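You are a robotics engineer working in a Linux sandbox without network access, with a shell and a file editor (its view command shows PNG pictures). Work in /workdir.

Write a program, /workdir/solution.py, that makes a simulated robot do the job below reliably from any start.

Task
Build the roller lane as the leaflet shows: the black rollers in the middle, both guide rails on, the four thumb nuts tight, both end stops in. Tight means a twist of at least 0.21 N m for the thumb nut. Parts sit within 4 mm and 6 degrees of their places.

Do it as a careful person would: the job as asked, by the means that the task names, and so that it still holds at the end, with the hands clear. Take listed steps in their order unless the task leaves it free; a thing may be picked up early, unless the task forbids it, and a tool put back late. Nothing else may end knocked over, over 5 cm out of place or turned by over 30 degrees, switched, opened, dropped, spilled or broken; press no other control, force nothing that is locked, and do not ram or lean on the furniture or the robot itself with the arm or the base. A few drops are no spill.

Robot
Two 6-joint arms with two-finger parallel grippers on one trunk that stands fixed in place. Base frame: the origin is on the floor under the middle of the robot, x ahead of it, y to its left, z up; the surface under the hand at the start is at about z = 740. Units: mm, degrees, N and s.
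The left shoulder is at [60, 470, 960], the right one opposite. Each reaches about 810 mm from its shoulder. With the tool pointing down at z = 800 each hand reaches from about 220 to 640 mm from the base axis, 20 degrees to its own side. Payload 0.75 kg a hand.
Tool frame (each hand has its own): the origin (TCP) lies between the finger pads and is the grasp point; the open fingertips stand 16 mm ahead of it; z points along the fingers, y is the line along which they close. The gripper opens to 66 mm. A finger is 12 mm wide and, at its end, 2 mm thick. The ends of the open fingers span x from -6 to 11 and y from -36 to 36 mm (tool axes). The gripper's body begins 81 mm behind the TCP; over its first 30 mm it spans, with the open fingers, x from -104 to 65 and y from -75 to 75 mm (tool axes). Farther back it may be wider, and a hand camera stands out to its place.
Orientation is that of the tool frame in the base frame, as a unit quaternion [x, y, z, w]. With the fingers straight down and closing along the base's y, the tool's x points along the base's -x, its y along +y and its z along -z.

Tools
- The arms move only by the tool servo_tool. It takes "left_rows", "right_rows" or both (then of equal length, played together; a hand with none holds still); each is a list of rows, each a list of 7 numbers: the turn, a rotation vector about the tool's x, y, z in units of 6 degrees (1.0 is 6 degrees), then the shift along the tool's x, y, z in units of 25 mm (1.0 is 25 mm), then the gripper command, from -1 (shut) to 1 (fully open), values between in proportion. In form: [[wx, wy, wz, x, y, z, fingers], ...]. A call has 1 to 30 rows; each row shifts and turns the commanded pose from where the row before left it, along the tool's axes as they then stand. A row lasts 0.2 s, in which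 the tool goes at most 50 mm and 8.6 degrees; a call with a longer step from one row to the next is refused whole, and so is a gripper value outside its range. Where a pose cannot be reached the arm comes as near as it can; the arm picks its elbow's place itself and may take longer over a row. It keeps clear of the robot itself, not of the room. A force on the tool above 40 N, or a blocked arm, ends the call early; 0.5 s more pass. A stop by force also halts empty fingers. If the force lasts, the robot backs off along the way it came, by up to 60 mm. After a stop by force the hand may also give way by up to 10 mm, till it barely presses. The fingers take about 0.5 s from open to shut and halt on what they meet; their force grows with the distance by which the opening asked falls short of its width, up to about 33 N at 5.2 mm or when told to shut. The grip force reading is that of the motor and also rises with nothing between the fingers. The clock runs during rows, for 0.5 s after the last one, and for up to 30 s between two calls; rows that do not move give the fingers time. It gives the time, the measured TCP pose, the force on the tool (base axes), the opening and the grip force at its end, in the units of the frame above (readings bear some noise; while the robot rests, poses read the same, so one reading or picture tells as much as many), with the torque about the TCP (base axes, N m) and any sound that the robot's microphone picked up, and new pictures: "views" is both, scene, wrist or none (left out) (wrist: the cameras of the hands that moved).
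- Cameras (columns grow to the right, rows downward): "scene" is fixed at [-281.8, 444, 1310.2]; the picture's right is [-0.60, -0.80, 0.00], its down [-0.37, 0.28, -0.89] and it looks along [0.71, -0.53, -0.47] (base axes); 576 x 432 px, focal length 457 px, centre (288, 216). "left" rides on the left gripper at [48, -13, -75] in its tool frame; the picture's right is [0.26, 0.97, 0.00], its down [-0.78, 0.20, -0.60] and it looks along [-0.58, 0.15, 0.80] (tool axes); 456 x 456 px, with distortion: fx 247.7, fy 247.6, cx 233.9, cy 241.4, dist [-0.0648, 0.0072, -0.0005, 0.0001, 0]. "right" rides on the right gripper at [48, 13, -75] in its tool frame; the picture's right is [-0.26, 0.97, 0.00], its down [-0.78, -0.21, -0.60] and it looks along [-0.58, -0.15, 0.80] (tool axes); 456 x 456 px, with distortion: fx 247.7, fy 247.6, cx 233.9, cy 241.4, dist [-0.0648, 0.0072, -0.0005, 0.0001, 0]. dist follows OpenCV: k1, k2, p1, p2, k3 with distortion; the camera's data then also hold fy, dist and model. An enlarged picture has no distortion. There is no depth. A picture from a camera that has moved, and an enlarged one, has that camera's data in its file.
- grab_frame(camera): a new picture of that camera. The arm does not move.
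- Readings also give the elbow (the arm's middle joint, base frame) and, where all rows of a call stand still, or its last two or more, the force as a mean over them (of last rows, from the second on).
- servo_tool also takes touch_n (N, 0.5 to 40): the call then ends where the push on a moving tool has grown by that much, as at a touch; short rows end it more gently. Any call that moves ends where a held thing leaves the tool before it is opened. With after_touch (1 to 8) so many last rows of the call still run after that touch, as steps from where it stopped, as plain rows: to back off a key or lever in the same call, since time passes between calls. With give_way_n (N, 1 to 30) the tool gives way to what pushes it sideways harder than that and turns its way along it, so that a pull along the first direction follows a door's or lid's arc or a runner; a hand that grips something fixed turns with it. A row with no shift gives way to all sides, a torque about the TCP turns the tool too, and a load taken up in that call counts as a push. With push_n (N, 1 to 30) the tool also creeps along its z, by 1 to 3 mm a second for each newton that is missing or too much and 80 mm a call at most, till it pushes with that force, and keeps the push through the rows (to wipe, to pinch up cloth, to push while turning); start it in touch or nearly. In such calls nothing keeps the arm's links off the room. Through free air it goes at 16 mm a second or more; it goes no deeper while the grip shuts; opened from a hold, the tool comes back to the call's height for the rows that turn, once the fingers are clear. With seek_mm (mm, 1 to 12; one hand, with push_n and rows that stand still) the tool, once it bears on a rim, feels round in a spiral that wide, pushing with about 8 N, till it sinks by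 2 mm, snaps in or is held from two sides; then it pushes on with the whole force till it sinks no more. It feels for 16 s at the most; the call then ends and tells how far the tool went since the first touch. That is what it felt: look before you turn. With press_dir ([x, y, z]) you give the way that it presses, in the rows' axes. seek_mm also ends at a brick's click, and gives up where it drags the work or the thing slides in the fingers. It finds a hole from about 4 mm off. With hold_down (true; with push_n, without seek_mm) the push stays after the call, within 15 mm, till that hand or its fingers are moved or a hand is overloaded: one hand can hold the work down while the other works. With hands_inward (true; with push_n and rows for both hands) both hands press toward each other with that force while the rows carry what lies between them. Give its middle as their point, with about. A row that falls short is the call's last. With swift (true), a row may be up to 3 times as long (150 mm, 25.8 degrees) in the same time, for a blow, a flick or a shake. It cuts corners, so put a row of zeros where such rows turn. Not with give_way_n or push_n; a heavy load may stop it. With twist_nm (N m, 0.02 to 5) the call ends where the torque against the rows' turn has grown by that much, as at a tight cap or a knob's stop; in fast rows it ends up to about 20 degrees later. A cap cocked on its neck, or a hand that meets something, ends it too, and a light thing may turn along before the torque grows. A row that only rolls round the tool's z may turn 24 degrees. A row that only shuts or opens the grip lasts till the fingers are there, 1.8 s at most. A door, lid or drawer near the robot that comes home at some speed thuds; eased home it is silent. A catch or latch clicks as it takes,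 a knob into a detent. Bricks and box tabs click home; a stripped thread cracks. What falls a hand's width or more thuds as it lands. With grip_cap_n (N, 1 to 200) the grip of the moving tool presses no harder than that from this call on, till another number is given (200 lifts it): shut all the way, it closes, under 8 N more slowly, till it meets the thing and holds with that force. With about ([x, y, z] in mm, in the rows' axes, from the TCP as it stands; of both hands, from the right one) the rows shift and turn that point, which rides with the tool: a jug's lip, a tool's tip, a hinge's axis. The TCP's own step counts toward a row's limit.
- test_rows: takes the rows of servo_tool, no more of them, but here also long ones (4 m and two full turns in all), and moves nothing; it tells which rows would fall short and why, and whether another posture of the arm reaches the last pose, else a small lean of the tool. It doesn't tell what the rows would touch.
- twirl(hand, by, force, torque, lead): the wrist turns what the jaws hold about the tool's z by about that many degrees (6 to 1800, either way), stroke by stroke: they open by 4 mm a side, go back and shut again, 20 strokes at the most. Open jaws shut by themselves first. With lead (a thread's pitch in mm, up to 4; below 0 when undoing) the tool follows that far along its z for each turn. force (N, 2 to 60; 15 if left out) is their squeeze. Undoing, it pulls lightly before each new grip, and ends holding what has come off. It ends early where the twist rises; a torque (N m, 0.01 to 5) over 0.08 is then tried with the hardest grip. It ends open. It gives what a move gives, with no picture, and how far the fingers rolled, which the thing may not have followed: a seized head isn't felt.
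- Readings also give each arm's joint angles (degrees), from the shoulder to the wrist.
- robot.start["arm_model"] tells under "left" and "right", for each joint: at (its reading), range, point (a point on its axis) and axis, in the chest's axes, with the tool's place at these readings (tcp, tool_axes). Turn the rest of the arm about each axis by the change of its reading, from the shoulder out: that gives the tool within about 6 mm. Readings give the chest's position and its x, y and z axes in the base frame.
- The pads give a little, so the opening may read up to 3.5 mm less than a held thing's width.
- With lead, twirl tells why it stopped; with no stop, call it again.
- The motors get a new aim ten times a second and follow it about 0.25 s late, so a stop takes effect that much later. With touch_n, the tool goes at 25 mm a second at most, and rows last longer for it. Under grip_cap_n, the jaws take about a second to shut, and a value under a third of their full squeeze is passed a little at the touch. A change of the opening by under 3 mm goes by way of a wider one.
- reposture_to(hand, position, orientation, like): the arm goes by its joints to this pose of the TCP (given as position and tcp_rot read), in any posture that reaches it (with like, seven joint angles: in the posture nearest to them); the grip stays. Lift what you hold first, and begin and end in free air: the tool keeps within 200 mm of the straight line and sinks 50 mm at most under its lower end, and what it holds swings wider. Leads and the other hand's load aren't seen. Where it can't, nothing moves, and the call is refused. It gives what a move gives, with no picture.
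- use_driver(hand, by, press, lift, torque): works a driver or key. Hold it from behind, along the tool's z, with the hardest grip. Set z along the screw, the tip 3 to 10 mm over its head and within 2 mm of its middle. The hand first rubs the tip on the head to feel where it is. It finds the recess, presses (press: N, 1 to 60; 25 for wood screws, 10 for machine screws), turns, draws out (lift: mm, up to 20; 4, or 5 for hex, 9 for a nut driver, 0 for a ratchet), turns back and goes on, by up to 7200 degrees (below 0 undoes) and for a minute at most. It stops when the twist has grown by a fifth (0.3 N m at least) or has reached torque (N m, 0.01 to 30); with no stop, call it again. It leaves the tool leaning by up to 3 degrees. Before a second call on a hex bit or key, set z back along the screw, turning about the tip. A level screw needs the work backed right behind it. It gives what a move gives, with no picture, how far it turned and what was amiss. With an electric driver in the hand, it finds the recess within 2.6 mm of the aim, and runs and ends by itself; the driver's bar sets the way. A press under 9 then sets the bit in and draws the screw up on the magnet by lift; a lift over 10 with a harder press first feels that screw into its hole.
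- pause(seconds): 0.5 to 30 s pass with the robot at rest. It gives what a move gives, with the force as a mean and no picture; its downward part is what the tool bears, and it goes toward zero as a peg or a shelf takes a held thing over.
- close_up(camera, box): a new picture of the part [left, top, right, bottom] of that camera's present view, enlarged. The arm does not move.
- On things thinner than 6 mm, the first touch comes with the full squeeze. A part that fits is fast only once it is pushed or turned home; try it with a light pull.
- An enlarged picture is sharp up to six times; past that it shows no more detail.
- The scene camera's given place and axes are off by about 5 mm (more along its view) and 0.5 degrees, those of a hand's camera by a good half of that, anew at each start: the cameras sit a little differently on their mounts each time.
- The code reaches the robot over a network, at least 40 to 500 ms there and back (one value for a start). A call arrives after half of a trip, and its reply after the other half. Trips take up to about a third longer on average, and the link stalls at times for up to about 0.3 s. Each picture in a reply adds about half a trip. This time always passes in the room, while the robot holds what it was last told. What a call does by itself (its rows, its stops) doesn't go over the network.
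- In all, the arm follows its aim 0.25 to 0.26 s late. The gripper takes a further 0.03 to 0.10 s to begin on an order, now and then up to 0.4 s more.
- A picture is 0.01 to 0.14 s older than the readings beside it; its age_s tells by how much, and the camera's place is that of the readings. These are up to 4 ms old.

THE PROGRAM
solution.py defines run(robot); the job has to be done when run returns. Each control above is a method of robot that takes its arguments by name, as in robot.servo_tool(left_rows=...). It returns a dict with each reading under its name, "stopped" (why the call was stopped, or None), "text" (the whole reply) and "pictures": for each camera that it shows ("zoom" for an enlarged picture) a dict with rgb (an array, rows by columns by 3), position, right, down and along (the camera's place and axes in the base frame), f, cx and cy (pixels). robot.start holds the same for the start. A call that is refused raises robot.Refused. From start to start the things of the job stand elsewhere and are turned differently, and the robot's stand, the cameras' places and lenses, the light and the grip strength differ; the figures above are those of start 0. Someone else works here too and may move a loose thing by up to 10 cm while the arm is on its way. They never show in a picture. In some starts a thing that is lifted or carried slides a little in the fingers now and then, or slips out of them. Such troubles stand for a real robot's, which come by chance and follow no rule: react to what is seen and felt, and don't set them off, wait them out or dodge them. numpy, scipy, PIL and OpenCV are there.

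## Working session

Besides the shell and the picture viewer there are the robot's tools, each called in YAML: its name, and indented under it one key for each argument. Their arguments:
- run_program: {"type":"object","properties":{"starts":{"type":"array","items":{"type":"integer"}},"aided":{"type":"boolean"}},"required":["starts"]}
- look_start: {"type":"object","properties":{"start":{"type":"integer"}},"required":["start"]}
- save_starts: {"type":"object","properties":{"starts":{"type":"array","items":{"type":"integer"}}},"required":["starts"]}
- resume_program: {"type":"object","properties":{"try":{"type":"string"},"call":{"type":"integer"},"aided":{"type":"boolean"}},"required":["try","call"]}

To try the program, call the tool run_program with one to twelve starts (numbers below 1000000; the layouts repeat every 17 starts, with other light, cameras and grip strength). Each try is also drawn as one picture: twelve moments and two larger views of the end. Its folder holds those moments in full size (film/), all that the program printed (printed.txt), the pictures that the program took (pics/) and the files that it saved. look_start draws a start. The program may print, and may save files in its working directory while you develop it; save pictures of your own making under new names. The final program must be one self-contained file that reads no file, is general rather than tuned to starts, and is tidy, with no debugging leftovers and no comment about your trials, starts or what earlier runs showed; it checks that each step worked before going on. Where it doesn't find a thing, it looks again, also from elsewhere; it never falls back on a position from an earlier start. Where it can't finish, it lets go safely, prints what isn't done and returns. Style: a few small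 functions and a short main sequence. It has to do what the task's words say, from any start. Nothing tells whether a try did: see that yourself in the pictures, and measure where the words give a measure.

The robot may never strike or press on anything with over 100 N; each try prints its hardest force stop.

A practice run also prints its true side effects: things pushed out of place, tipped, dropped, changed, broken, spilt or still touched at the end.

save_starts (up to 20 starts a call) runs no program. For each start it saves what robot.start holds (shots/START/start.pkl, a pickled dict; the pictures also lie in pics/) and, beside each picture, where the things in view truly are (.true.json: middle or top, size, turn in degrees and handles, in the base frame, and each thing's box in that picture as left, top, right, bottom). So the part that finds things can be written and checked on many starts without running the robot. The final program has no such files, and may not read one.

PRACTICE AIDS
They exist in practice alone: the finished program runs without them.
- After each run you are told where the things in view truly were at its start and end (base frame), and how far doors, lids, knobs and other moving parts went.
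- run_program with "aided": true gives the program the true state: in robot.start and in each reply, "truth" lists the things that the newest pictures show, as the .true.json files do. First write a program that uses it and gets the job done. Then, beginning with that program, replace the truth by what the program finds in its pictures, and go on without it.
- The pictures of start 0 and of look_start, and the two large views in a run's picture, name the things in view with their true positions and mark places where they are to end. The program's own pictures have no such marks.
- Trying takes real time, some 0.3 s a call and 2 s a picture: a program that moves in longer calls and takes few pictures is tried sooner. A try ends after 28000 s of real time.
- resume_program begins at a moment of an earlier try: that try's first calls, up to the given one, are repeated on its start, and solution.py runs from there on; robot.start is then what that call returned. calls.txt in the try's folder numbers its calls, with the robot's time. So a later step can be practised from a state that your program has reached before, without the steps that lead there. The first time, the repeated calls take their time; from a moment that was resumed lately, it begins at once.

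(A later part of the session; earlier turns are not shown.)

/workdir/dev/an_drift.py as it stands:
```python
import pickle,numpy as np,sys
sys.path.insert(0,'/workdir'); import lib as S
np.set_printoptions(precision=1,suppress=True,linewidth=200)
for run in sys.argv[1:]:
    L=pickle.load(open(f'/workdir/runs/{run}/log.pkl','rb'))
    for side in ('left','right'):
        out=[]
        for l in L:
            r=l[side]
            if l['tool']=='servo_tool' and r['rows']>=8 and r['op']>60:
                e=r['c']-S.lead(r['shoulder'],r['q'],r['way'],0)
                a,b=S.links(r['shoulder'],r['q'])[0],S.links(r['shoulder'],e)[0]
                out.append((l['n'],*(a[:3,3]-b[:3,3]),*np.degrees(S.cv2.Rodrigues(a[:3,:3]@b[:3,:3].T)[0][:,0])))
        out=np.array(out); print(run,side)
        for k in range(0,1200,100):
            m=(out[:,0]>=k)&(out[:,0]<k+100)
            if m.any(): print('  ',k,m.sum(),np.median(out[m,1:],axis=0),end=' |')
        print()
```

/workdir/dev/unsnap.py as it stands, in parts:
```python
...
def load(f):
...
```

```bash
cd /workdir && grep -n -B8 -A12 "TROUBLE the fingers do not" runs/032_start133/trace.txt | cut -c1-190; echo ......; grep -n -B40 -A8 "TROUBLE the stop does" runs/032_start127/trace.txt | cut -c1-190; grep -n -A22 "TROUBLE the stop does" runs/032_start127/trace.txt | tail -14| cut -c1-190; for d in runs/032_*; do python3 - $d <<'E'
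import sys,pickle,numpy as np
L=pickle.load(open(sys.argv[1]+'/log.pkl','rb'))
print(sys.argv[1],'max ff',max(max(l['left']['ff'],l['right']['ff']) for l in L),'repostures',sum(l['tool']=='reposture_to' for l in L))
E
done
```

```text
302-   stroke h 0.0 len 44 op 26.8 twist 0.61 lag -1.5 [-1.68  1.79  0.38]
303-locate nut [-0.14 -0.2  -0.06  0.23 -0.01 -0.  ] [[0.76 102] [0.90 41]]
304-HEIGHT -0.06 [err [-0.14 -0.23  0.34] true [ -90. -150.   73.] -176.00 0]
305-MOVE left nut [ 297.16 -103.02  739.15] -> far left thumb nut [ 90. 150.  64.] cost 0.45 grip -1.96 25.00 tilt 0.00 call 528
306-travel right 20 0.00 [ 0.17  0.12 -0.41 -0.18  0.1   0.13]
307-travel left 31 0.00 [-0.13 -0.13 -0.19  0.12  0.12 -0.33]
308-sight nut [-0.37  0.5   0.56  0.17  0.14 -0.04] [0.97 101] [err [-0.28  0.47  0.11] true [-148. -202.    9.] 50.00 0]
309-sight nut [-0.11  0.49  0.36  0.44  0.14  0.23] [0.77 99] [err [-0.37  0.88  0.47] true [-148. -202.    9.] 50.00 0]
310:TROUBLE the fingers do not get down to the nut call 548
311-MOVE left nut [ 296.66 -102.05  740.07] -> far left thumb nut [ 90. 150.  64.] cost 0.31 grip -1.96 25.00 tilt 0.00 call 550
312-travel left 4 0.00 [-0.02  0.16 -0.05  0.16  0.19  0.1 ]
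313-sight nut [ 0.05 -0.02  0.01  0.06  0.04  0.24] [0.97 98] [err [-0.32  0.85  0.48] true [-148. -202.    9.] 50.00 0]
314-sight nut [-0.19  0.54  0.26  0.17  0.07  0.24] [0.81 99] [err [-0.52  1.35  0.75] true [-148. -202.    9.] 50.00 0]
315-gripped nut [ 0.97 -0.85 -0.06  0.1  -0.    0.06] 26.80
316-travel left 29 0.00 [-0.   -0.12 -0.13  0.12  0.18 -0.27]
317-travel right 24 0.00 [-0.07  0.26  0.05  0.03 -0.   -0.04]
318-locate nut [-0.63 -0.14 -0.89  0.3  -0.    0.21] [[0.97 71] [0.96 23] [0.96 25]]
319-in hand [err [ 0.42  0.41 -0.46] true [ 89. 150. 105.] 123.00 1]
320-   down 27.1 h 27.4 lag -1.7 stalls 0 [-0.37 -1.02]
321-   down 23.6 h 25.7 lag 0.3 stalls 0 [-0.3   1.71]
322-   down 21.1 h 22.9 lag 2.0 stalls 0 [-0.52  0.5 ]
......
571-travel left 31 0.00 [ 0.24 -0.22  0.16 -0.15 -0.18  0.24]
572-travel right 35 0.00 [-0.01  0.26 -0.24  0.07 -0.1  -0.09]
573-sight stop [ 0.72  0.28 -0.31  0.15 -0.09  0.  ] [1.00 98] [err [-0.18  0.66  0.19] true [  63. -340.   46.] 0.00 0]
574-sight stop [ 0.69  0.23 -0.2   0.   -0.28  0.08] [1.00 111] [err [-0.4   1.14 -0.01] true [  63. -340.   46.] 0.00 0]
575-gripped stop [ 0.03  0.    0.46 -0.05  0.24 -0.1 ] 2.90
576-travel right 21 0.00 [ 0.01 -0.77  0.17 -0.19 -0.19  0.1 ]
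577-travel left 20 0.00 [ 0.07 -0.2   0.76 -0.22 -0.29  0.42]
578-locate stop [ 0.64  0.07  0.18 -0.04 -0.18 -0.1 ] [[0.98 92] [0.91 46] [0.92 132]]
579-in hand [err [-0.06  0.21 -0.09] true [   2. -190.  123.] 90.00 1]
580-   down 57.0 h 56.6 lag 0.0 stalls 0 [-0.39 -0.22 -0.39 -0.15]
581-   down 54.5 h 55.1 lag -0.4 stalls 0 [-0.9  -0.33 -0.9  -0.24]
582-   down 52.0 h 50.2 lag 0.6 stalls 0 [-0.21  0.59 -0.21  1.  ]
583-   down 49.5 h 49.7 lag -1.8 stalls 0 [ 0.09 -0.15  0.09 -0.05]
584-   down 47.0 h 46.4 lag -1.8 stalls 0 [-0.09 -0.78 -0.09 -0.61]
585-   down 44.5 h 44.9 lag -1.8 stalls 0 [-1.19 -0.78 -1.19 -0.58]
586-   down 42.0 h 42.2 lag -1.8 stalls 0 [-0.99 -0.2  -0.98  0.05]
587-   down 39.5 h 40.9 lag -1.8 stalls 0 [-1.19 -0.61 -1.19 -0.35]
588-   down 37.0 h 37.4 lag -1.8 stalls 0 [-0.59 -0.03 -0.58  0.27]
589-   down 34.5 h 35.3 lag -1.8 stalls 0 [-0.89 -0.24 -0.89  0.08]
590-   down 32.0 h 31.5 lag -1.8 stalls 0 [0.02 0.53 0.02 0.91]
591-   down 29.5 h 31.2 lag -1.8 stalls 0 [-0.78  0.23 -0.77  0.63]
592-   down 27.0 h 25.1 lag -1.8 stalls 0 [ 1.38  0.26  1.39 -0.59]
593-   down 24.5 h 24.3 lag -1.8 stalls 0 [ 0.28 -0.07  0.28 -0.27]
594-   down 22.0 h 21.9 lag -1.8 stalls 0 [-0.8   0.46 -0.8   0.6 ]
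595-   down 19.5 h 18.3 lag -1.8 stalls 0 [0.31 0.34 0.31 0.52]
596-   down 17.0 h 16.1 lag -1.8 stalls 0 [0.5  0.53 0.5  0.73]
597-   down 14.5 h 13.5 lag -1.8 stalls 0 [1.5  0.77 1.5  0.67]
598-   down 12.0 h 10.7 lag -1.8 stalls 0 [1.09 0.76 1.09 0.68]
599-   down 9.5 h 8.9 lag -1.8 stalls 0 [0.79 0.66 0.79 0.59]
600-   down 7.0 h 6.4 lag -1.8 stalls 0 [-0.83 -0.85 -0.83 -0.84]
601-   down 4.5 h 5.6 lag -1.8 stalls 0 [-1.51 -0.48 -1.5  -0.78]
602-   down 2.0 h 5.6 lag -1.8 stalls 0 [-1.6  -0.69 -1.6  -0.96]
603-   down -0.5 h 5.6 lag -1.8 stalls 1 [-1.8  -0.78 -1.79 -1.05]
604-   down -0.6 h 5.8 lag -1.8 stalls 2 [-0.4   0.11 -0.4  -0.19]
605-   down -0.4 h 5.8 lag -1.8 stalls 3 [-0.2  -0.15 -0.2  -0.12]
606-   down -0.4 h 5.7 lag -1.8 stalls 4 [-0.31 -0.16 -0.3  -0.11]
607-   down -0.5 h 5.7 lag -1.8 stalls 5 [ 0.08 -0.12  0.08  0.22]
608-   down -0.5 h 5.6 lag -1.8 stalls 6 [-0.31 -0.12 -0.31  0.22]
609-   down -0.6 h 5.5 lag -1.8 stalls 7 [-1.22 -0.61 -1.22 -0.26]
610-   down -0.7 h 5.3 lag -1.8 stalls 8 [-0.13  0.35 -0.13  0.35]
611:TROUBLE the stop does not go in call 1050
612-MOVE right stop [ 541.03 -177.25  796.48] -> right end stop [   0.  -190.    12.5] cost 0.01 grip 1.69 -0.46 tilt 0.00 call 1051
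613-travel left 20 0.00 [ 0.29 -0.14 -0.11 -0.18  0.07  0.3 ]
614-travel right 3 0.00 [-0.02 -0.33  0.68 -0.04 -0.21  0.08]
615-travel left 27 0.00 [-0.08  0.16 -0.22 -0.14  0.29  0.08]
616-locate stop [ 0.15 -0.03 -3.99 -0.18 -0.18  0.04] [[0.99 91] [0.92 202] [0.84 131]]
617-in hand [err [ 0.45  0.32 -0.02] true [   0. -190.  116.] 90.00 1]
618-   down 56.3 h 62.7 lag 1.4 stalls 0 [-0.78 -0.4  -0.77 -0.23]
619-   down 50.9 h 60.6 lag 6.4 stalls 0 [-2.09 -1.14 -2.06 -0.88]
620-   down 46.6 h 46.9 lag 9.7 stalls 0 [1.39 0.13 1.39 0.43]
621-   down 44.1 h 44.0 lag 9.7 stalls 0 [1.4  1.59 1.41 1.24]
622-   down 41.6 h 39.5 lag 9.7 stalls 0 [ 1.01  0.3   1.01 -0.29]
623-   down 39.1 h 36.7 lag 9.7 stalls 0 [ 1.92  0.45  1.92 -0.44]
624-   down 36.6 h 34.6 lag 9.7 stalls 0 [ 2.22 -0.05  2.23  0.02]
625-   down 34.1 h 34.3 lag 9.7 stalls 0 [-0.9  -0.37 -0.9   0.36]
626-   down 31.6 h 30.4 lag 9.7 stalls 0 [-1.3  -0.2  -1.29  0.61]
627-   down 29.1 h 29.0 lag 9.7 stalls 0 [-0.89  0.65 -0.89  0.18]
628-   down 26.6 h 28.6 lag 9.7 stalls 0 [-1.81  0.34 -1.8  -0.11]
629-   down 24.1 h 24.6 lag 9.7 stalls 0 [-0.48  0.18 -0.47  0.44]
630-   down 21.6 h 23.7 lag 9.7 stalls 0 [-1.19 -0.13 -1.18  0.15]
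631-   down 19.1 h 21.2 lag 9.7 stalls 0 [-1.18 -0.21 -1.18  0.42]
632-   down 16.6 h 18.6 lag 9.7 stalls 0 [-0.67 -0.31 -0.67 -0.27]
633-   down 14.1 h 16.3 lag 9.7 stalls 0 [-0.27 -0.66 -0.26 -0.91]
runs/032_start119 max ff 33.8 repostures 15
runs/032_start120 max ff 34.0 repostures 17
runs/032_start121 max ff 31.9 repostures 15
runs/032_start122 max ff 29.7 repostures 15
runs/032_start125 max ff 27.9 repostures 14
runs/032_start127 max ff 34.0 repostures 18
runs/032_start129 max ff 33.8 repostures 15
runs/032_start130 max ff 27.8 repostures 16
runs/032_start131 max ff 33.8 repostures 13
runs/032_start132 max ff 0.2 repostures 2
runs/032_start133 max ff 32.8 repostures 14
runs/032_start134 max ff 34.0 repostures 15
```

```bash
cd /workdir && python3 - <<'E'
import pickle,numpy as np
np.set_printoptions(precision=2,suppress=True,linewidth=200)
L=pickle.load(open('runs/032_start133/log.pkl','rb'))
for l in L:
    if 533<=l['n']<=560:
        r=l['left']; print(l['n'],l['tool'][:6],r['rows'],r['pose'][:3,3],'q-t',r['q']-r['target'],'c-t',r['c']-r['target'],r['F'],r['op'])
print(r['q'])
E
python3 dev/an_drift.py 032_start133 032_start120
```

```text
533 servo_ 30 [ 296.59 -102.83  834.37] q-t [-0.08 -0.33 -0.6   0.1   0.73 -0.28] c-t [-0.15 -0.5   0.04 -0.14 -0.28  0.14] [ 1.9 -2.7  3.9] 65.9
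534 servo_ 1 [ 295.94 -102.42  830.46] q-t [-0.13 -0.13 -0.19  0.12  0.12 -0.33] c-t [-0.15 -0.5   0.04 -0.14 -0.28  0.14] [ 1.7 -2.1  3.9] 65.9
536 servo_ 5 [ 295.34 -100.64  793.66] q-t [-0.14 -0.37  0.34  0.27 -0.09 -0.54] c-t [ 0.15 -0.5   0.03 -0.14 -0.27  0.15] [ 0.5 -2.6  2.9] 40.0
537 servo_ 1 [ 295.72 -100.55  792.26] q-t [-0.11 -0.13  0.12  0.32  0.04 -0.55] c-t [ 0.22 -0.39  0.09 -0.19 -0.54  0.37] [ 0.  -1.1  3.5] 40.0
539 servo_ 5 [ 297.65 -101.34  770.58] q-t [ 0.16 -0.41  0.54 -0.51 -0.96  0.42] c-t [ 0.22 -0.4  -0.56 -0.18 -0.55  0.09] [-0.9  1.1  3.4] 40.0
540 servo_ 1 [ 293.4  -100.05  762.51] q-t [-0.34 -0.21  0.82  0.51 -0.81 -0.53] c-t [-0.16 -0.35  0.28  0.25 -0.55  0.  ] [0.3 0.2 4.7] 40.0
541 servo_ 1 [293.75 -99.9  762.84] q-t [-0.22 -0.1   0.43  0.14 -0.22 -0.08] c-t [ 0.32 -0.34 -0.63 -0.17  0.02  0.43] [-5.5  7.7  4.8] 40.0
542 servo_ 1 [298.07 -99.89 763.36] q-t [ 0.21  0.1  -0.04 -0.17 -0.08  0.38] c-t [ 0.45 -0.34 -0.78 -0.19 -0.03  0.41] [-3.4  5.3  3.4] 40.0
543 servo_ 1 [ 297.28 -100.38  763.34] q-t [ 0.07  0.08  0.02  0.06 -0.23 -0.07] c-t [ 0.03 -0.37 -0.8  -0.18  0.09 -0.01] [-2.7  4.2  1.1] 40.0
544 servo_ 1 [ 297.18 -100.38  763.24] q-t [ 0.06  0.08  0.03  0.07 -0.25 -0.08] c-t [-0.03 -0.41 -0.83 -0.21  0.27  0.01] [-2.   4.7  1.8] 40.0
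545 servo_ 1 [ 297.18 -100.48  763.24] q-t [ 0.06  0.1  -0.01  0.07 -0.23 -0.09] c-t [-0.08 -0.45 -0.86 -0.24  0.45  0.34] [-1.8  5.2  2.6] 40.0
546 servo_ 1 [294.27 -99.96 762.97] q-t [-0.12  0.15 -0.26 -0.07  0.68  0.06] c-t [-0.13 -0.49 -0.9  -0.26  0.65  0.37] [-4.   9.4  2. ] 40.0
547 servo_ 1 [ 295.57 -101.9   763.75] q-t [-0.15  0.17 -0.26  0.2  -0.07 -0.32] c-t [ 0.26 -0.51 -0.94 -0.23  0.01  0.34] [ 0.4 -0.4  1.9] 40.0
548 servo_ 1 [ 297.71 -101.01  767.79] q-t [ 0.18 -0.4   0.13 -0.44 -0.13  0.45] c-t [ 0.35 -2.94 -0.91 -0.27  0.67  0.45] [  4.5 -11.8  -5. ] 40.0
549 servo_ 2 [ 296.11 -101.21  768.29] q-t [-0.17 -0.14  0.18  0.11 -0.05 -0.24] c-t [ 0.   -1.69 -0.3  -0.   -0.05  0.  ] [ 0.5 -2.3 -0.7] 51.9
550 servo_ 6 [ 295.42 -100.91  800.75] q-t [-0.02  0.27 -0.06 -0.22  0.07  0.34] c-t [-0.15 -2.86 -0.62  0.14  0.16 -0.14] [ 0.2 -0.4 -5.2] 52.0
551 repost 0 [ 295.62 -101.3   801.45] q-t [-0.02 -0.04 -0.04  0.13 -0.04 -0.19] c-t [-0.13 -3.13 -0.56  0.36  0.09 -0.48] [ 2.8 -7.2 -0.2] 52.0
553 servo_ 4 [296.29 -99.65 827.33] q-t [-0.02  0.16 -0.05  0.16  0.19  0.1 ] c-t [ 0.   -2.85 -0.63  0.14  0.17 -0.14] [-1.   1.2 -5.1] 66.1
555 servo_ 5 [ 295.73 -100.38  793.12] q-t [-0.09 -0.18  0.1   0.22  0.09 -0.14] c-t [-0.15 -0.5   0.03 -0.14 -0.27  0.15] [ 0.3 -3.4  2.7] 40.1
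557 servo_ 5 [294.34 -98.9  769.04] q-t [-0.1  -0.31  0.38 -0.02  0.19 -0.3 ] c-t [-0.15 -0.5  -0.63 -0.14 -0.27 -0.14] [-4.6 10.4  2.8] 40.1
558 servo_ 1 [ 297.47 -100.75  765.83] q-t [ 0.07 -0.15  0.11  0.05 -0.41 -0.12] c-t [ 0.21 -0.47 -0.55 -0.1  -0.79  0.31] [-4.1  7.5  2.8] 40.1
559 servo_ 1 [ 295.97 -100.08  764.34] q-t [ 0.02 -0.13  0.34 -0.21 -0.47  0.33] c-t [-0.14 -0.43  0.2  -0.11 -0.26  0.37] [ 1.3 -1.3  1.8] 40.1
560 servo_ 2 [295.03 -99.4  763.94] q-t [-0.04 -0.16  0.4  -0.16 -0.23  0.16] c-t [-0.14 -0.43  0.2  -0.11 -0.26  0.37] [ 2.1 -0.6  4.4] 26.8
[-67.52  53.12  66.62  -1.73  36.56  10.46]
032_start133 left
   0 7 [ 0.7  0.9  0.7  0.1 -0.1 -0.1] |   100 4 [-0.1 -0.4  0.1  0.   0.1 -0.3] |   200 2 [-0.5 -1.   0.7 -0.  -0.2  0.1] |   500 1 [-0.  -1.7  6.3 -0.2 -0.   0.1] |   700 1 [ 1.  -1.3  2.  -0.3 -0.   0. ] |   800 1 [-0.7  1.4 -0.3  0.1 -0.  -0.3] |
032_start133 right
   0 8 [ 0.2 -0.1  0.5 -0.  -0.2 -0.1] |   100 4 [-0.2 -1.5  0.1 -0.1 -0.3  0.1] |   200 6 [ 0.8  0.5  0.3  0.1 -0.   0.2] |   300 1 [ 2.4  0.4  1.4 -0.2 -0.4 -0.1] |   400 1 [-0.8  1.   0.9  0.1 -0.1 -0.1] |   600 1 [ 8.5 -3.9  6.  -0.8 -0.6 -5.7] |   800 2 [ 0.3 -0.3  0.5 -0.  -0.1  0. ] |
032_start120 left
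   0 9 [ 0.2  0.7 -0.2  0.1 -0.  -0.1] |   100 4 [-0.   0.7 -0.1  0.1 -0.1 -0.2] |   200 7 [ 0.1  0.2  0.3  0.1  0.  -0. ] |   300 4 [-0.3  0.5 -0.2  0.2  0.  -0.2] |   400 1 [-0.2 -0.7 -1.3  0.1  0.1 -0.1] |   500 2 [-0.4 -0.1 -0.4  0.2 -0.1 -0.1] |   600 2 [ 0.   5.  -2.1  1.8  2.2 -1.4] |   800 1 [-0.1 -0.1  1.4 -0.1 -0.2 -0.2] |   900 1 [-0.4  1.2  1.4  0.1  0.1 -0.1] |
032_start120 right
   0 5 [ 0.3  0.1  0.6 -0.  -0.2 -0.1] |   100 4 [-0.5 -0.2  1.  -0.2 -0.2  0.1] |   200 5 [-1.3  0.5  0.5 -0.1  0.2 -0.1] |   300 2 [ 1.   0.2  1.1 -0.  -0.4 -0.1] |   400 1 [ 1.3 -1.5  2.4 -0.1 -0.3  0.2] |   600 1 [ 2.2  0.1  1.3 -0.1 -0.4  0.1] |   800 1 [-1.4  0.2  1.2 -0.  -0.1 -0. ] |   900 1 [-0.   0.1 -0.3 -0.3  0.1 -0.1] |   1000 1 [ 1.4 25.6  0.8  1.  -3.7 11.3] |
```

```bash
cd /workdir && wc -l src/*.py && cat build.sh && cat src/a_geom.py src/b_kin.py src/b_model.py
```

```text
  205 src/a_geom.py
   63 src/b_kin.py
  123 src/b_model.py
  346 src/c_vision.py
  231 src/d_arm.py
   96 src/e_cell.py
   98 src/f_move.py
  209 src/g_find.py
  171 src/h_hand.py
  181 src/i_carry.py
  102 src/j_nut.py
  113 src/k_main.py
 1938 total
#!/bin/bash
# usage: build.sh [extra files] -> solution.py with debug lines;  build.sh final -> tidy solution.py
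cd /workdir
if [ "$1" = final ]; then cat src/*.py | grep -v '#dbg' > solution.py; else cat src/*.py "$@" > solution.py; fi
python3 -m py_compile solution.py
from contextlib import suppress
from math import acos, atan2, cos, hypot, sin

import cv2
import numpy as np
from scipy.spatial.transform import Rotation

(X, Y, Z), SAME = np.eye(3), np.eye(4)


class Trouble(Exception):
    """A step did not work."""


# ---------------------------------------------------------------- poses

def unit(v):
    v = np.asarray(v, float)
    return v / np.maximum(np.linalg.norm(v, axis=-1, keepdims=True), 1e-12)


def turn(axis, degrees):
    return cv2.Rodrigues(axis * (degrees * np.pi / 180))[0]


def cross(a, b):
    return a[..., [1, 2, 0]] * b[..., [2, 0, 1]] - a[..., [2, 0, 1]] * b[..., [1, 2, 0]]


def pose(position=(0, 0, 0), rotation=None):
    t = SAME.copy()
    t[:3, 3] = position
    if rotation is not None:
        t[:3, :3] = rotation
    return t


def inv(t):
    return pose(-t[:3, :3].T @ t[:3, 3], t[:3, :3].T)


def apply(t, points):
    return np.asarray(points, float) @ t[:3, :3].T + t[:3, 3]


def from_twist(v):
    """Pose from three shifts (mm) and a rotation vector (degrees)."""
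    return pose(v[:3], cv2.Rodrigues(np.radians(np.asarray(v[3:], float)))[0])


def to_twist(t):
    return np.concatenate([t[:3, 3], np.degrees(cv2.Rodrigues(t[:3, :3].copy())[0][:, 0])])


def shifted(t, by):
    return pose(t[:3, 3] + by, t[:3, :3])


def gap(a, b):
    """Distance (mm) and angle (degrees) between two poses."""
    v = to_twist(inv(a) @ b)
    return np.linalg.norm(v[:3]), np.linalg.norm(v[3:])


def blend(a, b, share):
    return a @ from_twist(to_twist(inv(a) @ b) * share)


def spread(*sigmas):
    """Covariance from two (mm, degrees) or six standard deviations."""
    return np.diag(np.repeat(np.array(sigmas, float), 6 // len(sigmas)) ** 2)


# ---------------------------------------------------------------- shapes

class Solid:
    """A convex solid between two polygons, with optional holes through it."""

    def __init__(self, lower, upper, paint, holes=(), sharp=True):
        n = len(lower)
        self.corners = v = np.vstack([lower, upper]).astype(float)
        self.paint, self.holes, self.sharp = paint, holes, sharp
        i = np.arange(n)
        j = (i + 1) % n
        caps = [cross(v[k + i], v[k + j]).sum(0) for k in (0, n)]
        normals = unit(np.vstack([caps, cross(v[n + j] - v[i], v[n + i] - v[j])]))
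        on_face = v[np.r_[0, n, i]]
        self.normals = normals * np.sign(((on_face - v.mean(0)) * normals).sum(1))[:, None]
        self.offsets = (self.normals * on_face).sum(1)
        self.edges = np.c_[np.r_[i, n + i, j], np.r_[j, n + j, n + j]]
        self.faces = np.c_[np.r_[0 * i, 0 * i + 1, 2 + i], np.r_[2 + i, 2 + i, 2 + j]]
        self.middle = v.mean(0)
        self.radius = np.linalg.norm(v - self.middle, axis=1).max()

    def span(self, eye, rays):
        """Where each ray enters and leaves the solid."""
        room = self.offsets - self.normals @ eye + 1e-9
        rates = self.normals / room[:, None]
        enter = (rates[room < 0] @ rays.T).min(0, initial=np.inf)
        leave = (rates[room > 0] @ rays.T).max(0, initial=1e-12)
        return 1 / enter.clip(1e-12), 1 / leave

    def hit(self, eye, rays):
        """Distance along each ray to the solid, infinite for a miss."""
        enter, leave = self.span(eye, rays)
        for hole in self.holes:
            start, end = hole.span(eye, rays)
            enter = np.where((start <= enter + 1e-6) & (enter <= end), end + 1e-6, enter)
        return np.where((enter < leave) & (enter > 0), enter, np.inf)

    def outline(self, eye):
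        """End points of the edges that can bound the solid as seen from the eye."""
        front = self.normals @ eye > self.offsets
        edges = [self.corners[self.edges[front[self.faces[:, 0]] != front[self.faces[:, 1]]]]]
        edges += [h.corners[h.edges[h.faces[:, 0] < 2]] for h in self.holes]
        return np.concatenate(edges)


def prism(profile, axis, low, high, paint, **more):
    ends = [np.insert(np.array(profile, float), axis, at, axis=1) for at in (low, high)]
    return Solid(*ends, paint, **more)


def rectangle(a, b):
    return [(a[0], b[0]), (a[1], b[0]), (a[1], b[1]), (a[0], b[1])]


def box(x, y, z, paint, **more):
    return prism(rectangle(x, y), 2, *z, paint, **more)


def circle(middle, radius, n):
    a = np.arange(n) * 2 * np.pi / n
    return np.add(middle, radius * (1 + (np.pi / n) ** 2 / 3) * np.c_[np.cos(a), np.sin(a)])


def cylinder(middle, radius, axis, low, high, paint, n=24, **more):
    return prism(circle(middle, radius, n), axis, low, high, paint, **more)


def taper(a, b, axis, paint, **more):
    """A solid between two cross sections, each given as (profile, place on the axis)."""
    return Solid(*[np.insert(np.array(p, float), axis, at, axis=1) for p, at in (a, b)], paint, **more)


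class Body:
    """Something rigid: its solids, its pose on its parent and how well that is known."""

    def __init__(self, solids=(), local=None, parent=None, cov=None, kind=None):
        self.solids, self.parent, self.kind = list(solids), parent, kind
        self.local = np.eye(4) if local is None else local
        self.cov = cov

    @property
    def pose(self):
        return self.local if self.parent is None else self.parent.pose @ self.local

    @property
    def position(self):
        return self.pose[:3, 3]

    def rides_on(self, other):
        return self is other or (self.parent is not None and self.parent.rides_on(other))

    def put(self, where, parent, cov):
        self.local = where if parent is None else inv(parent.pose) @ where
        self.parent, self.cov = parent, cov


def lattice(most):
    v = np.mgrid[-most:most + 1, -most:most + 1, -most:most + 1].reshape(3, -1).T
    return unit(v[(np.gcd.reduce(v, axis=1) == 1) & (v @ [100, 10, 1] > 0)])


class Hull:
    """Many convex solids, each given by its corners, to tell how far they are from others at the least."""

    FINE, COARSE = lattice(2), lattice(1)

    def __init__(self, corners):
        self.corners = corners
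        self.low, self.high = self.extent(self.FINE, range(len(corners)))

    def extent(self, directions, chosen):
        corners = [self.corners[k] for k in chosen]
        along, starts = directions @ np.vstack(corners).T, np.cumsum([0] + [len(c) for c in corners[:-1]])
        return np.minimum.reduceat(along, starts, 1), np.maximum.reduceat(along, starts, 1)

    def distances(self, other, rotation, enough=40.0):
        """For each of its solids, which are turned by about this rotation, the distance to the other hull."""
        apart = lambda low, high, their_low, their_high: np.maximum(
            low[..., None] - their_high[:, None], their_low[:, None] - high[..., None]).max(0)
        distances = apart(self.low, self.high, other.low, other.high)
        mine, theirs = (np.flatnonzero(distances.min(k) < enough) for k in (1, 0))
        if len(mine):
            across = cross((self.COARSE @ rotation.T)[:, None], np.eye(3)).reshape(-1, 3)
            directions = np.vstack([self.FINE @ rotation.T, unit(across[np.abs(across).max(1) > .1])])
            near = np.ix_(mine, theirs)
            distances[near] = np.maximum(distances[near], apart(*self.extent(directions, mine), *other.extent(directions, theirs)))
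        return distances.min(1)


def corners_of(*placed):
    """The corners of solids that are given as (solids, pose)."""
    return [apply(t, s.corners) for solids, t in placed for s in solids]


# ---------------------------------------------------------------- arm geometry

UPPER_ARM, FOREARM, HAND = np.array([60.0, 0, 300.0]), 300.0, 199.8
# Masses (kg) at the elbow, the wrist and the fingers, and the torques (N m) that the shoulder can lift and hold.
LIMB_MASSES, LIFTS, HOLDS = (1.55, 1.85, .4), 18.7, 20.8
JOINT_LOW = np.array([-175.0, -104, 2, -175, -105, -175])
JOINT_HIGH = np.array([175.0, 70, 178, 175, 126, 175])


def links(shoulder, q):
    """Tool pose, joint axes and points on them, for six joint angles."""
    base = turn(Z, q[0])
    elbow = shoulder + base @ turn(Y, q[1]) @ UPPER_ARM
    fore = base @ turn(Y, q[1] + q[2])
    wrist = elbow + FOREARM * fore[:, 2]
    rolled = fore @ turn(Z, q[3])
    tool = rolled @ turn(Y, q[4]) @ turn(Z, q[5])
    axes = np.array([Z, base[:, 1], base[:, 1], fore[:, 2], rolled[:, 1], tool[:, 2]])
    return pose(wrist + HAND * tool[:, 2], tool), axes, np.array([shoulder, shoulder, elbow, wrist, wrist, wrist])


def joints(shoulder, tool):
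    """Joint angles for a tool pose; the arm is stretched toward a pose that is out of reach."""
    x, y, z = tool[:3, 3] - HAND * tool[:3, 2] - shoulder
    upper, bent, far = hypot(*UPPER_ARM), atan2(UPPER_ARM[0], UPPER_ARM[2]), hypot(x, y, z)
    elbow = acos(max(-1, min((far ** 2 - upper ** 2 - FOREARM ** 2) / (2 * upper * FOREARM), 1)))
    lift = atan2(hypot(x, y), z) - atan2(FOREARM * sin(elbow), upper + FOREARM * cos(elbow))
    q = np.degrees([atan2(y, x), lift - bent, elbow + bent])
    r = (turn(Z, q[0]) @ turn(Y, q[1] + q[2])).T @ tool[:3, :3]
    wrist = np.degrees([atan2(r[1, 2], r[0, 2]), atan2(hypot(r[0, 2], r[1, 2]), r[2, 2]), atan2(r[2, 1], -r[2, 0])])
    return np.concatenate([q, wrist])


def jacobian(shoulder, q):
    """Twist of the tool, in its own axes, for one degree of each joint."""
    tool, axes, points = links(shoulder, q)
    back = tool[:3, :3].T
    return np.vstack([back @ np.radians(cross(axes, tool[:3, 3] - points)).T, back @ axes.T])


def burden(shoulder, q, mass):
    """The torques (N m) that the arm's own weight and a load (kg) in the fingers put on the shoulder."""
    tool, axes, points = links(shoulder, q)
    levers = (np.array([points[2], points[3], tool[:3, 3]]) - shoulder) @ [axes[1, 1], -axes[1, 0], 0]
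    return 9.81e-3 * levers @ LIMB_MASSES, 9.81e-3 * levers[2] * mass


def lead(shoulder, q, way, mass):
    """Degrees by which the command of each joint must lead it, against its sag and its friction on the way it turns."""
    own, load = burden(shoulder, q, mass)
    sag = [0, -.3 - .085 * own - .28 * load, -.3 - .15 * load, 0, -.05, 0]
    return sag + way * np.array([.15, .45 + .045 * own + .07 * load, .33, .14, .22, .14])


def sweep(shoulder, a, b):
    """Joint angles along a straight line in the joints, with a soft start and end."""
    probe = [links(shoulder, a + (b - a) * s)[0] for s in np.linspace(0, 1, 9)]
    far, turned = np.max([gap(p, q) for p, q in zip(probe, probe[1:])], axis=0) * 8
    n = int(max(far / 28, turned / 6)) + 3
    shares = np.cumsum(np.minimum(np.minimum(np.arange(n) + 1, n - np.arange(n)), 3))
    return [a + (b - a) * s for s in shares / shares[-1]]


# ---------------------------------------------------------------- the parts (mm)
# Lane axes: origin on the table under the middle of the frame, x across the lane, y along it.

TABLE_Z, TABLE_EDGE = 740.0, -255.0
BAR_X, BAR_TOP, STUD_Y, STUD_TOP = 90.0, 60.0, 150.0, 80.0
NOTCHES, AXLE_Z = (-112.5, -37.5, 37.5, 112.5), 54.5
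SLOT_Y, STOP_Z = 190.0, 12.5
RACK_X, RACK_Y, RACK_Z = (-167.0, -89.0, -11.0, 67.0), 335.0, 31.0
HOLDER_X, HOLDER_Y, HOLDER_Z = (7.0, 63.0), -340.0, 5.0
TRAY, TRAY_HALF, TRAY_Z = (-130.0, -310.0), 60.0, 5.0
ROLLER_RADIUS, RAIL_FOOT, FIN_TOP, FIN_END, STOP_TOP = 24.9, 4.0, 35.6, 107.2, 82.5
NUT_RADIUS, NUT_TOP, PITCH = 13.5, 18.8, 1.25
FINGERTIP = 16.5


def frame_solids():
    cuts = [(-SLOT_Y, 2.9)] + [(y, 4.8) for y in NOTCHES] + [(SLOT_Y, 2.9)]
    teeth = np.reshape([-204.8] + [y + s * half for y, half in cuts for s in (-1, 1)] + [204.8], (-1, 2))
    solids = []
    for side in (-1, 1):
        x, top = (side * BAR_X - 12.85, side * BAR_X + 12.85), BAR_TOP - .1
        solids += [box(x, (-204.8, 204.8), (.4, 38), "black"), box(x, (-187.1, 187.1), (38, 50.5), "black"),
                   box((-77, 77), (side * 149.5 - 19.5, side * 149.5 + 19.5), (0, 6), "steel")]
        for k, (a, b) in enumerate(teeth):
            foot, ca, cb = 38 if k in (0, 6) else 50.5, .3 if k == 0 else 2, .3 if k == 6 else 2
            profile = [(a, foot), (b, foot), (b, top - cb), (b - cb, top), (a + ca, top), (a, top - ca)]
            solids.append(prism(profile, 0, *x, "black"))
        solids += [cylinder((side * BAR_X, y), 3.7, 2, top, STUD_TOP, "steel", 12) for y in (-STUD_Y, STUD_Y)]
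    return solids


def stand_solids():
    """The nut tray, the holder of the end stops and the roller rack."""
    both = np.array([-1, 1])
    solids = [box(TRAY[0] + TRAY_HALF * both, TRAY[1] + TRAY_HALF * both, (.3, TRAY_Z), "grey"),
              box(np.mean(HOLDER_X) + 49.5 * both, HOLDER_Y + 84.8 * both, (.3, 4.4), "grey")]
    solids += [box(x + s * 5.5 + 2.5 * both, HOLDER_Y + 60 * both, (4, 20), "cap", sharp=False)
               for x in HOLDER_X for s in both]
    solids += [cylinder(np.add(TRAY, (x, y)), 2.5, 2, TRAY_Z, 15, "grey", 6, sharp=False) for x in 36 * both for y in 36 * both]
    return solids + [box((RACK_X[0] - 32, RACK_X[-1] + 32), RACK_Y + s * 50 + 8 * both, (0, 10), "cap", sharp=False)
                     for s in both]


def bound_solids():
    """The table, and the room behind the frame where the leaflet stands."""
    return [box((-600, 600), (-900, 900), (-50, 0), "table"),
            prism([(125, 0), (500, 0), (500, 270), (255, 270)], 1, -330, 330, "table")]


def beyond_solids():
    """What is seen past the near edge of the table, where no colour can be told beforehand."""
    return [box((-3000, TABLE_EDGE), (-3000, 3000), (-2, -1), "hand", sharp=False)]


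def trunk_solids():
    """The beam of the robot's stand, from the middle of its chest."""
    return [box((-200, 183), (-700, 700), (-400, -102), "hand")]


def roller_solids(paint):
    solids = [cylinder((0, 0), ROLLER_RADIUS, 0, -70.1, 70.1, paint, 32), cylinder((0, 0), 4, 0, -91, 91, "mirror", 12)]
    for s in (-1, 1):
        solids += [taper((circle((0, 0), ROLLER_RADIUS, 32), s * 70.1), (circle((0, 0), 23, 32), s * 73), 0, "cap"),
                   cylinder((0, 0), 9, 0, s * 73, s * 74, "steel", 12, sharp=False)]
    return solids


def rail_solids():
    holes = [cylinder((y, 0), 4.7, 2, 0, RAIL_FOOT, "blue", 16) for y in (-STUD_Y, STUD_Y)]
    return [box((-165, 165), (-12, 12), (0, RAIL_FOOT), "blue", holes=holes),
            box((-FIN_END, FIN_END), (-2.5, 2.5), (RAIL_FOOT, FIN_TOP), "blue")]


def stop_solids():
    plate = [(-88.5, 25.5), (88.5, 25.5), (88.5, STOP_TOP - 4), (84.5, STOP_TOP), (-84.5, STOP_TOP), (-88.5, STOP_TOP - 4)]
    return [prism(plate, 1, -2, 2, "yellow"), box((-75, 75), (-2, 2), (0, 25.5), "yellow")]


def nut_solids():
    sizes = (12.5, 4.7), (NUT_RADIUS, 6), (NUT_RADIUS, NUT_TOP - 1.8), (12.3, NUT_TOP)
    rings = [(circle((0, 0), radius, 24), z) for radius, z in sizes]
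    return [taper(a, b, 2, "red") for a, b in zip(rings, rings[1:])] + [
        cylinder((0, 0), 8.2, 2, 0, 4.7, "brass", 16), cylinder((0, 0), 4.2, 2, NUT_TOP, NUT_TOP + .05, "bore", 16)]


def finger_solids(side):
    section = lambda x, y, z: (rectangle(x, side * np.array(y)), z)
    tip, middle = section((-1.95, 8.15), (0, 1.6), FINGERTIP), section((-16.15, 16.85), (3.8, 19.4), -25.6)
    return [taper(tip, middle, 2, "hand"), taper(middle, section((-30, 23), (4.5, 26), -46), 2, "hand", sharp=False),
            box((-35, 29), (side * 4, side * 27), (-62, -44), "hand", sharp=False),
            box((-28, 21), (side * 4, side * 27), (-81, -62), "hand", sharp=False)]


def palm_solids():
    """The slide, the motor and the two camera mounts of a gripper."""
    return [box((-37, 26), (-75, 75), (-104, -81), "hand", sharp=False),
            box((-45, 26), (-30, 30), (-215, -104), "hand", sharp=False),
            prism([(-45, -135), (-82, -140), (-118, -120), (-110, -95), (-45, -115)], 1, -28, 28, "hand", sharp=False),
            box((26, 66), (-24, 24), (-100, -77), "hand", sharp=False)]


def limb_ends(shoulder, q):
    """The cross sections at both ends of the upper arm and of the forearm."""
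    _, axes, points = links(shoulder, q)
    ends = np.array([points[1:3], points[2:4]])
    across = unit(cross(ends[:, 1] - ends[:, 0], axes[1]))
    return [e[:, None] + np.array(rectangle((-28, 28), (-33, 33))) @ [a, axes[1]] for e, a in zip(ends, across)]


FINGERS, PALM = [finger_solids(s) for s in (-1, 1)], palm_solids()
SHAPES = {"steel": roller_solids("mirror"), "black": roller_solids("black"), "rail": rail_solids(),
          "stop": stop_solids(), "nut": nut_solids()}
COUNTS = {"rail": 2, "nut": 4, "stop": 2, "black": 2, "steel": 2}
MASSES = {"rail": .15, "nut": .02, "stop": .08, "black": .38, "steel": .38}
ALONG = turn(Z, 90)
RACK = [pose([x, RACK_Y, RACK_Z], ALONG) for x in RACK_X]
HOLDER = [pose([x, HOLDER_Y, HOLDER_Z], ALONG) for x in HOLDER_X]
# The ways in which each part can lie on a flat surface, the usual one first.
RESTS = {"rail": [pose(), pose(12.6 * Z, turn(X, 106.7))], "stop": [pose(2 * Z, turn(X, 90))],
         "nut": [pose(), pose(NUT_RADIUS * Z, turn(X, 90)), pose(NUT_TOP * Z, turn(X, 180))],
         "black": [pose(ROLLER_RADIUS * Z)], "steel": [pose(ROLLER_RADIUS * Z)]}
```

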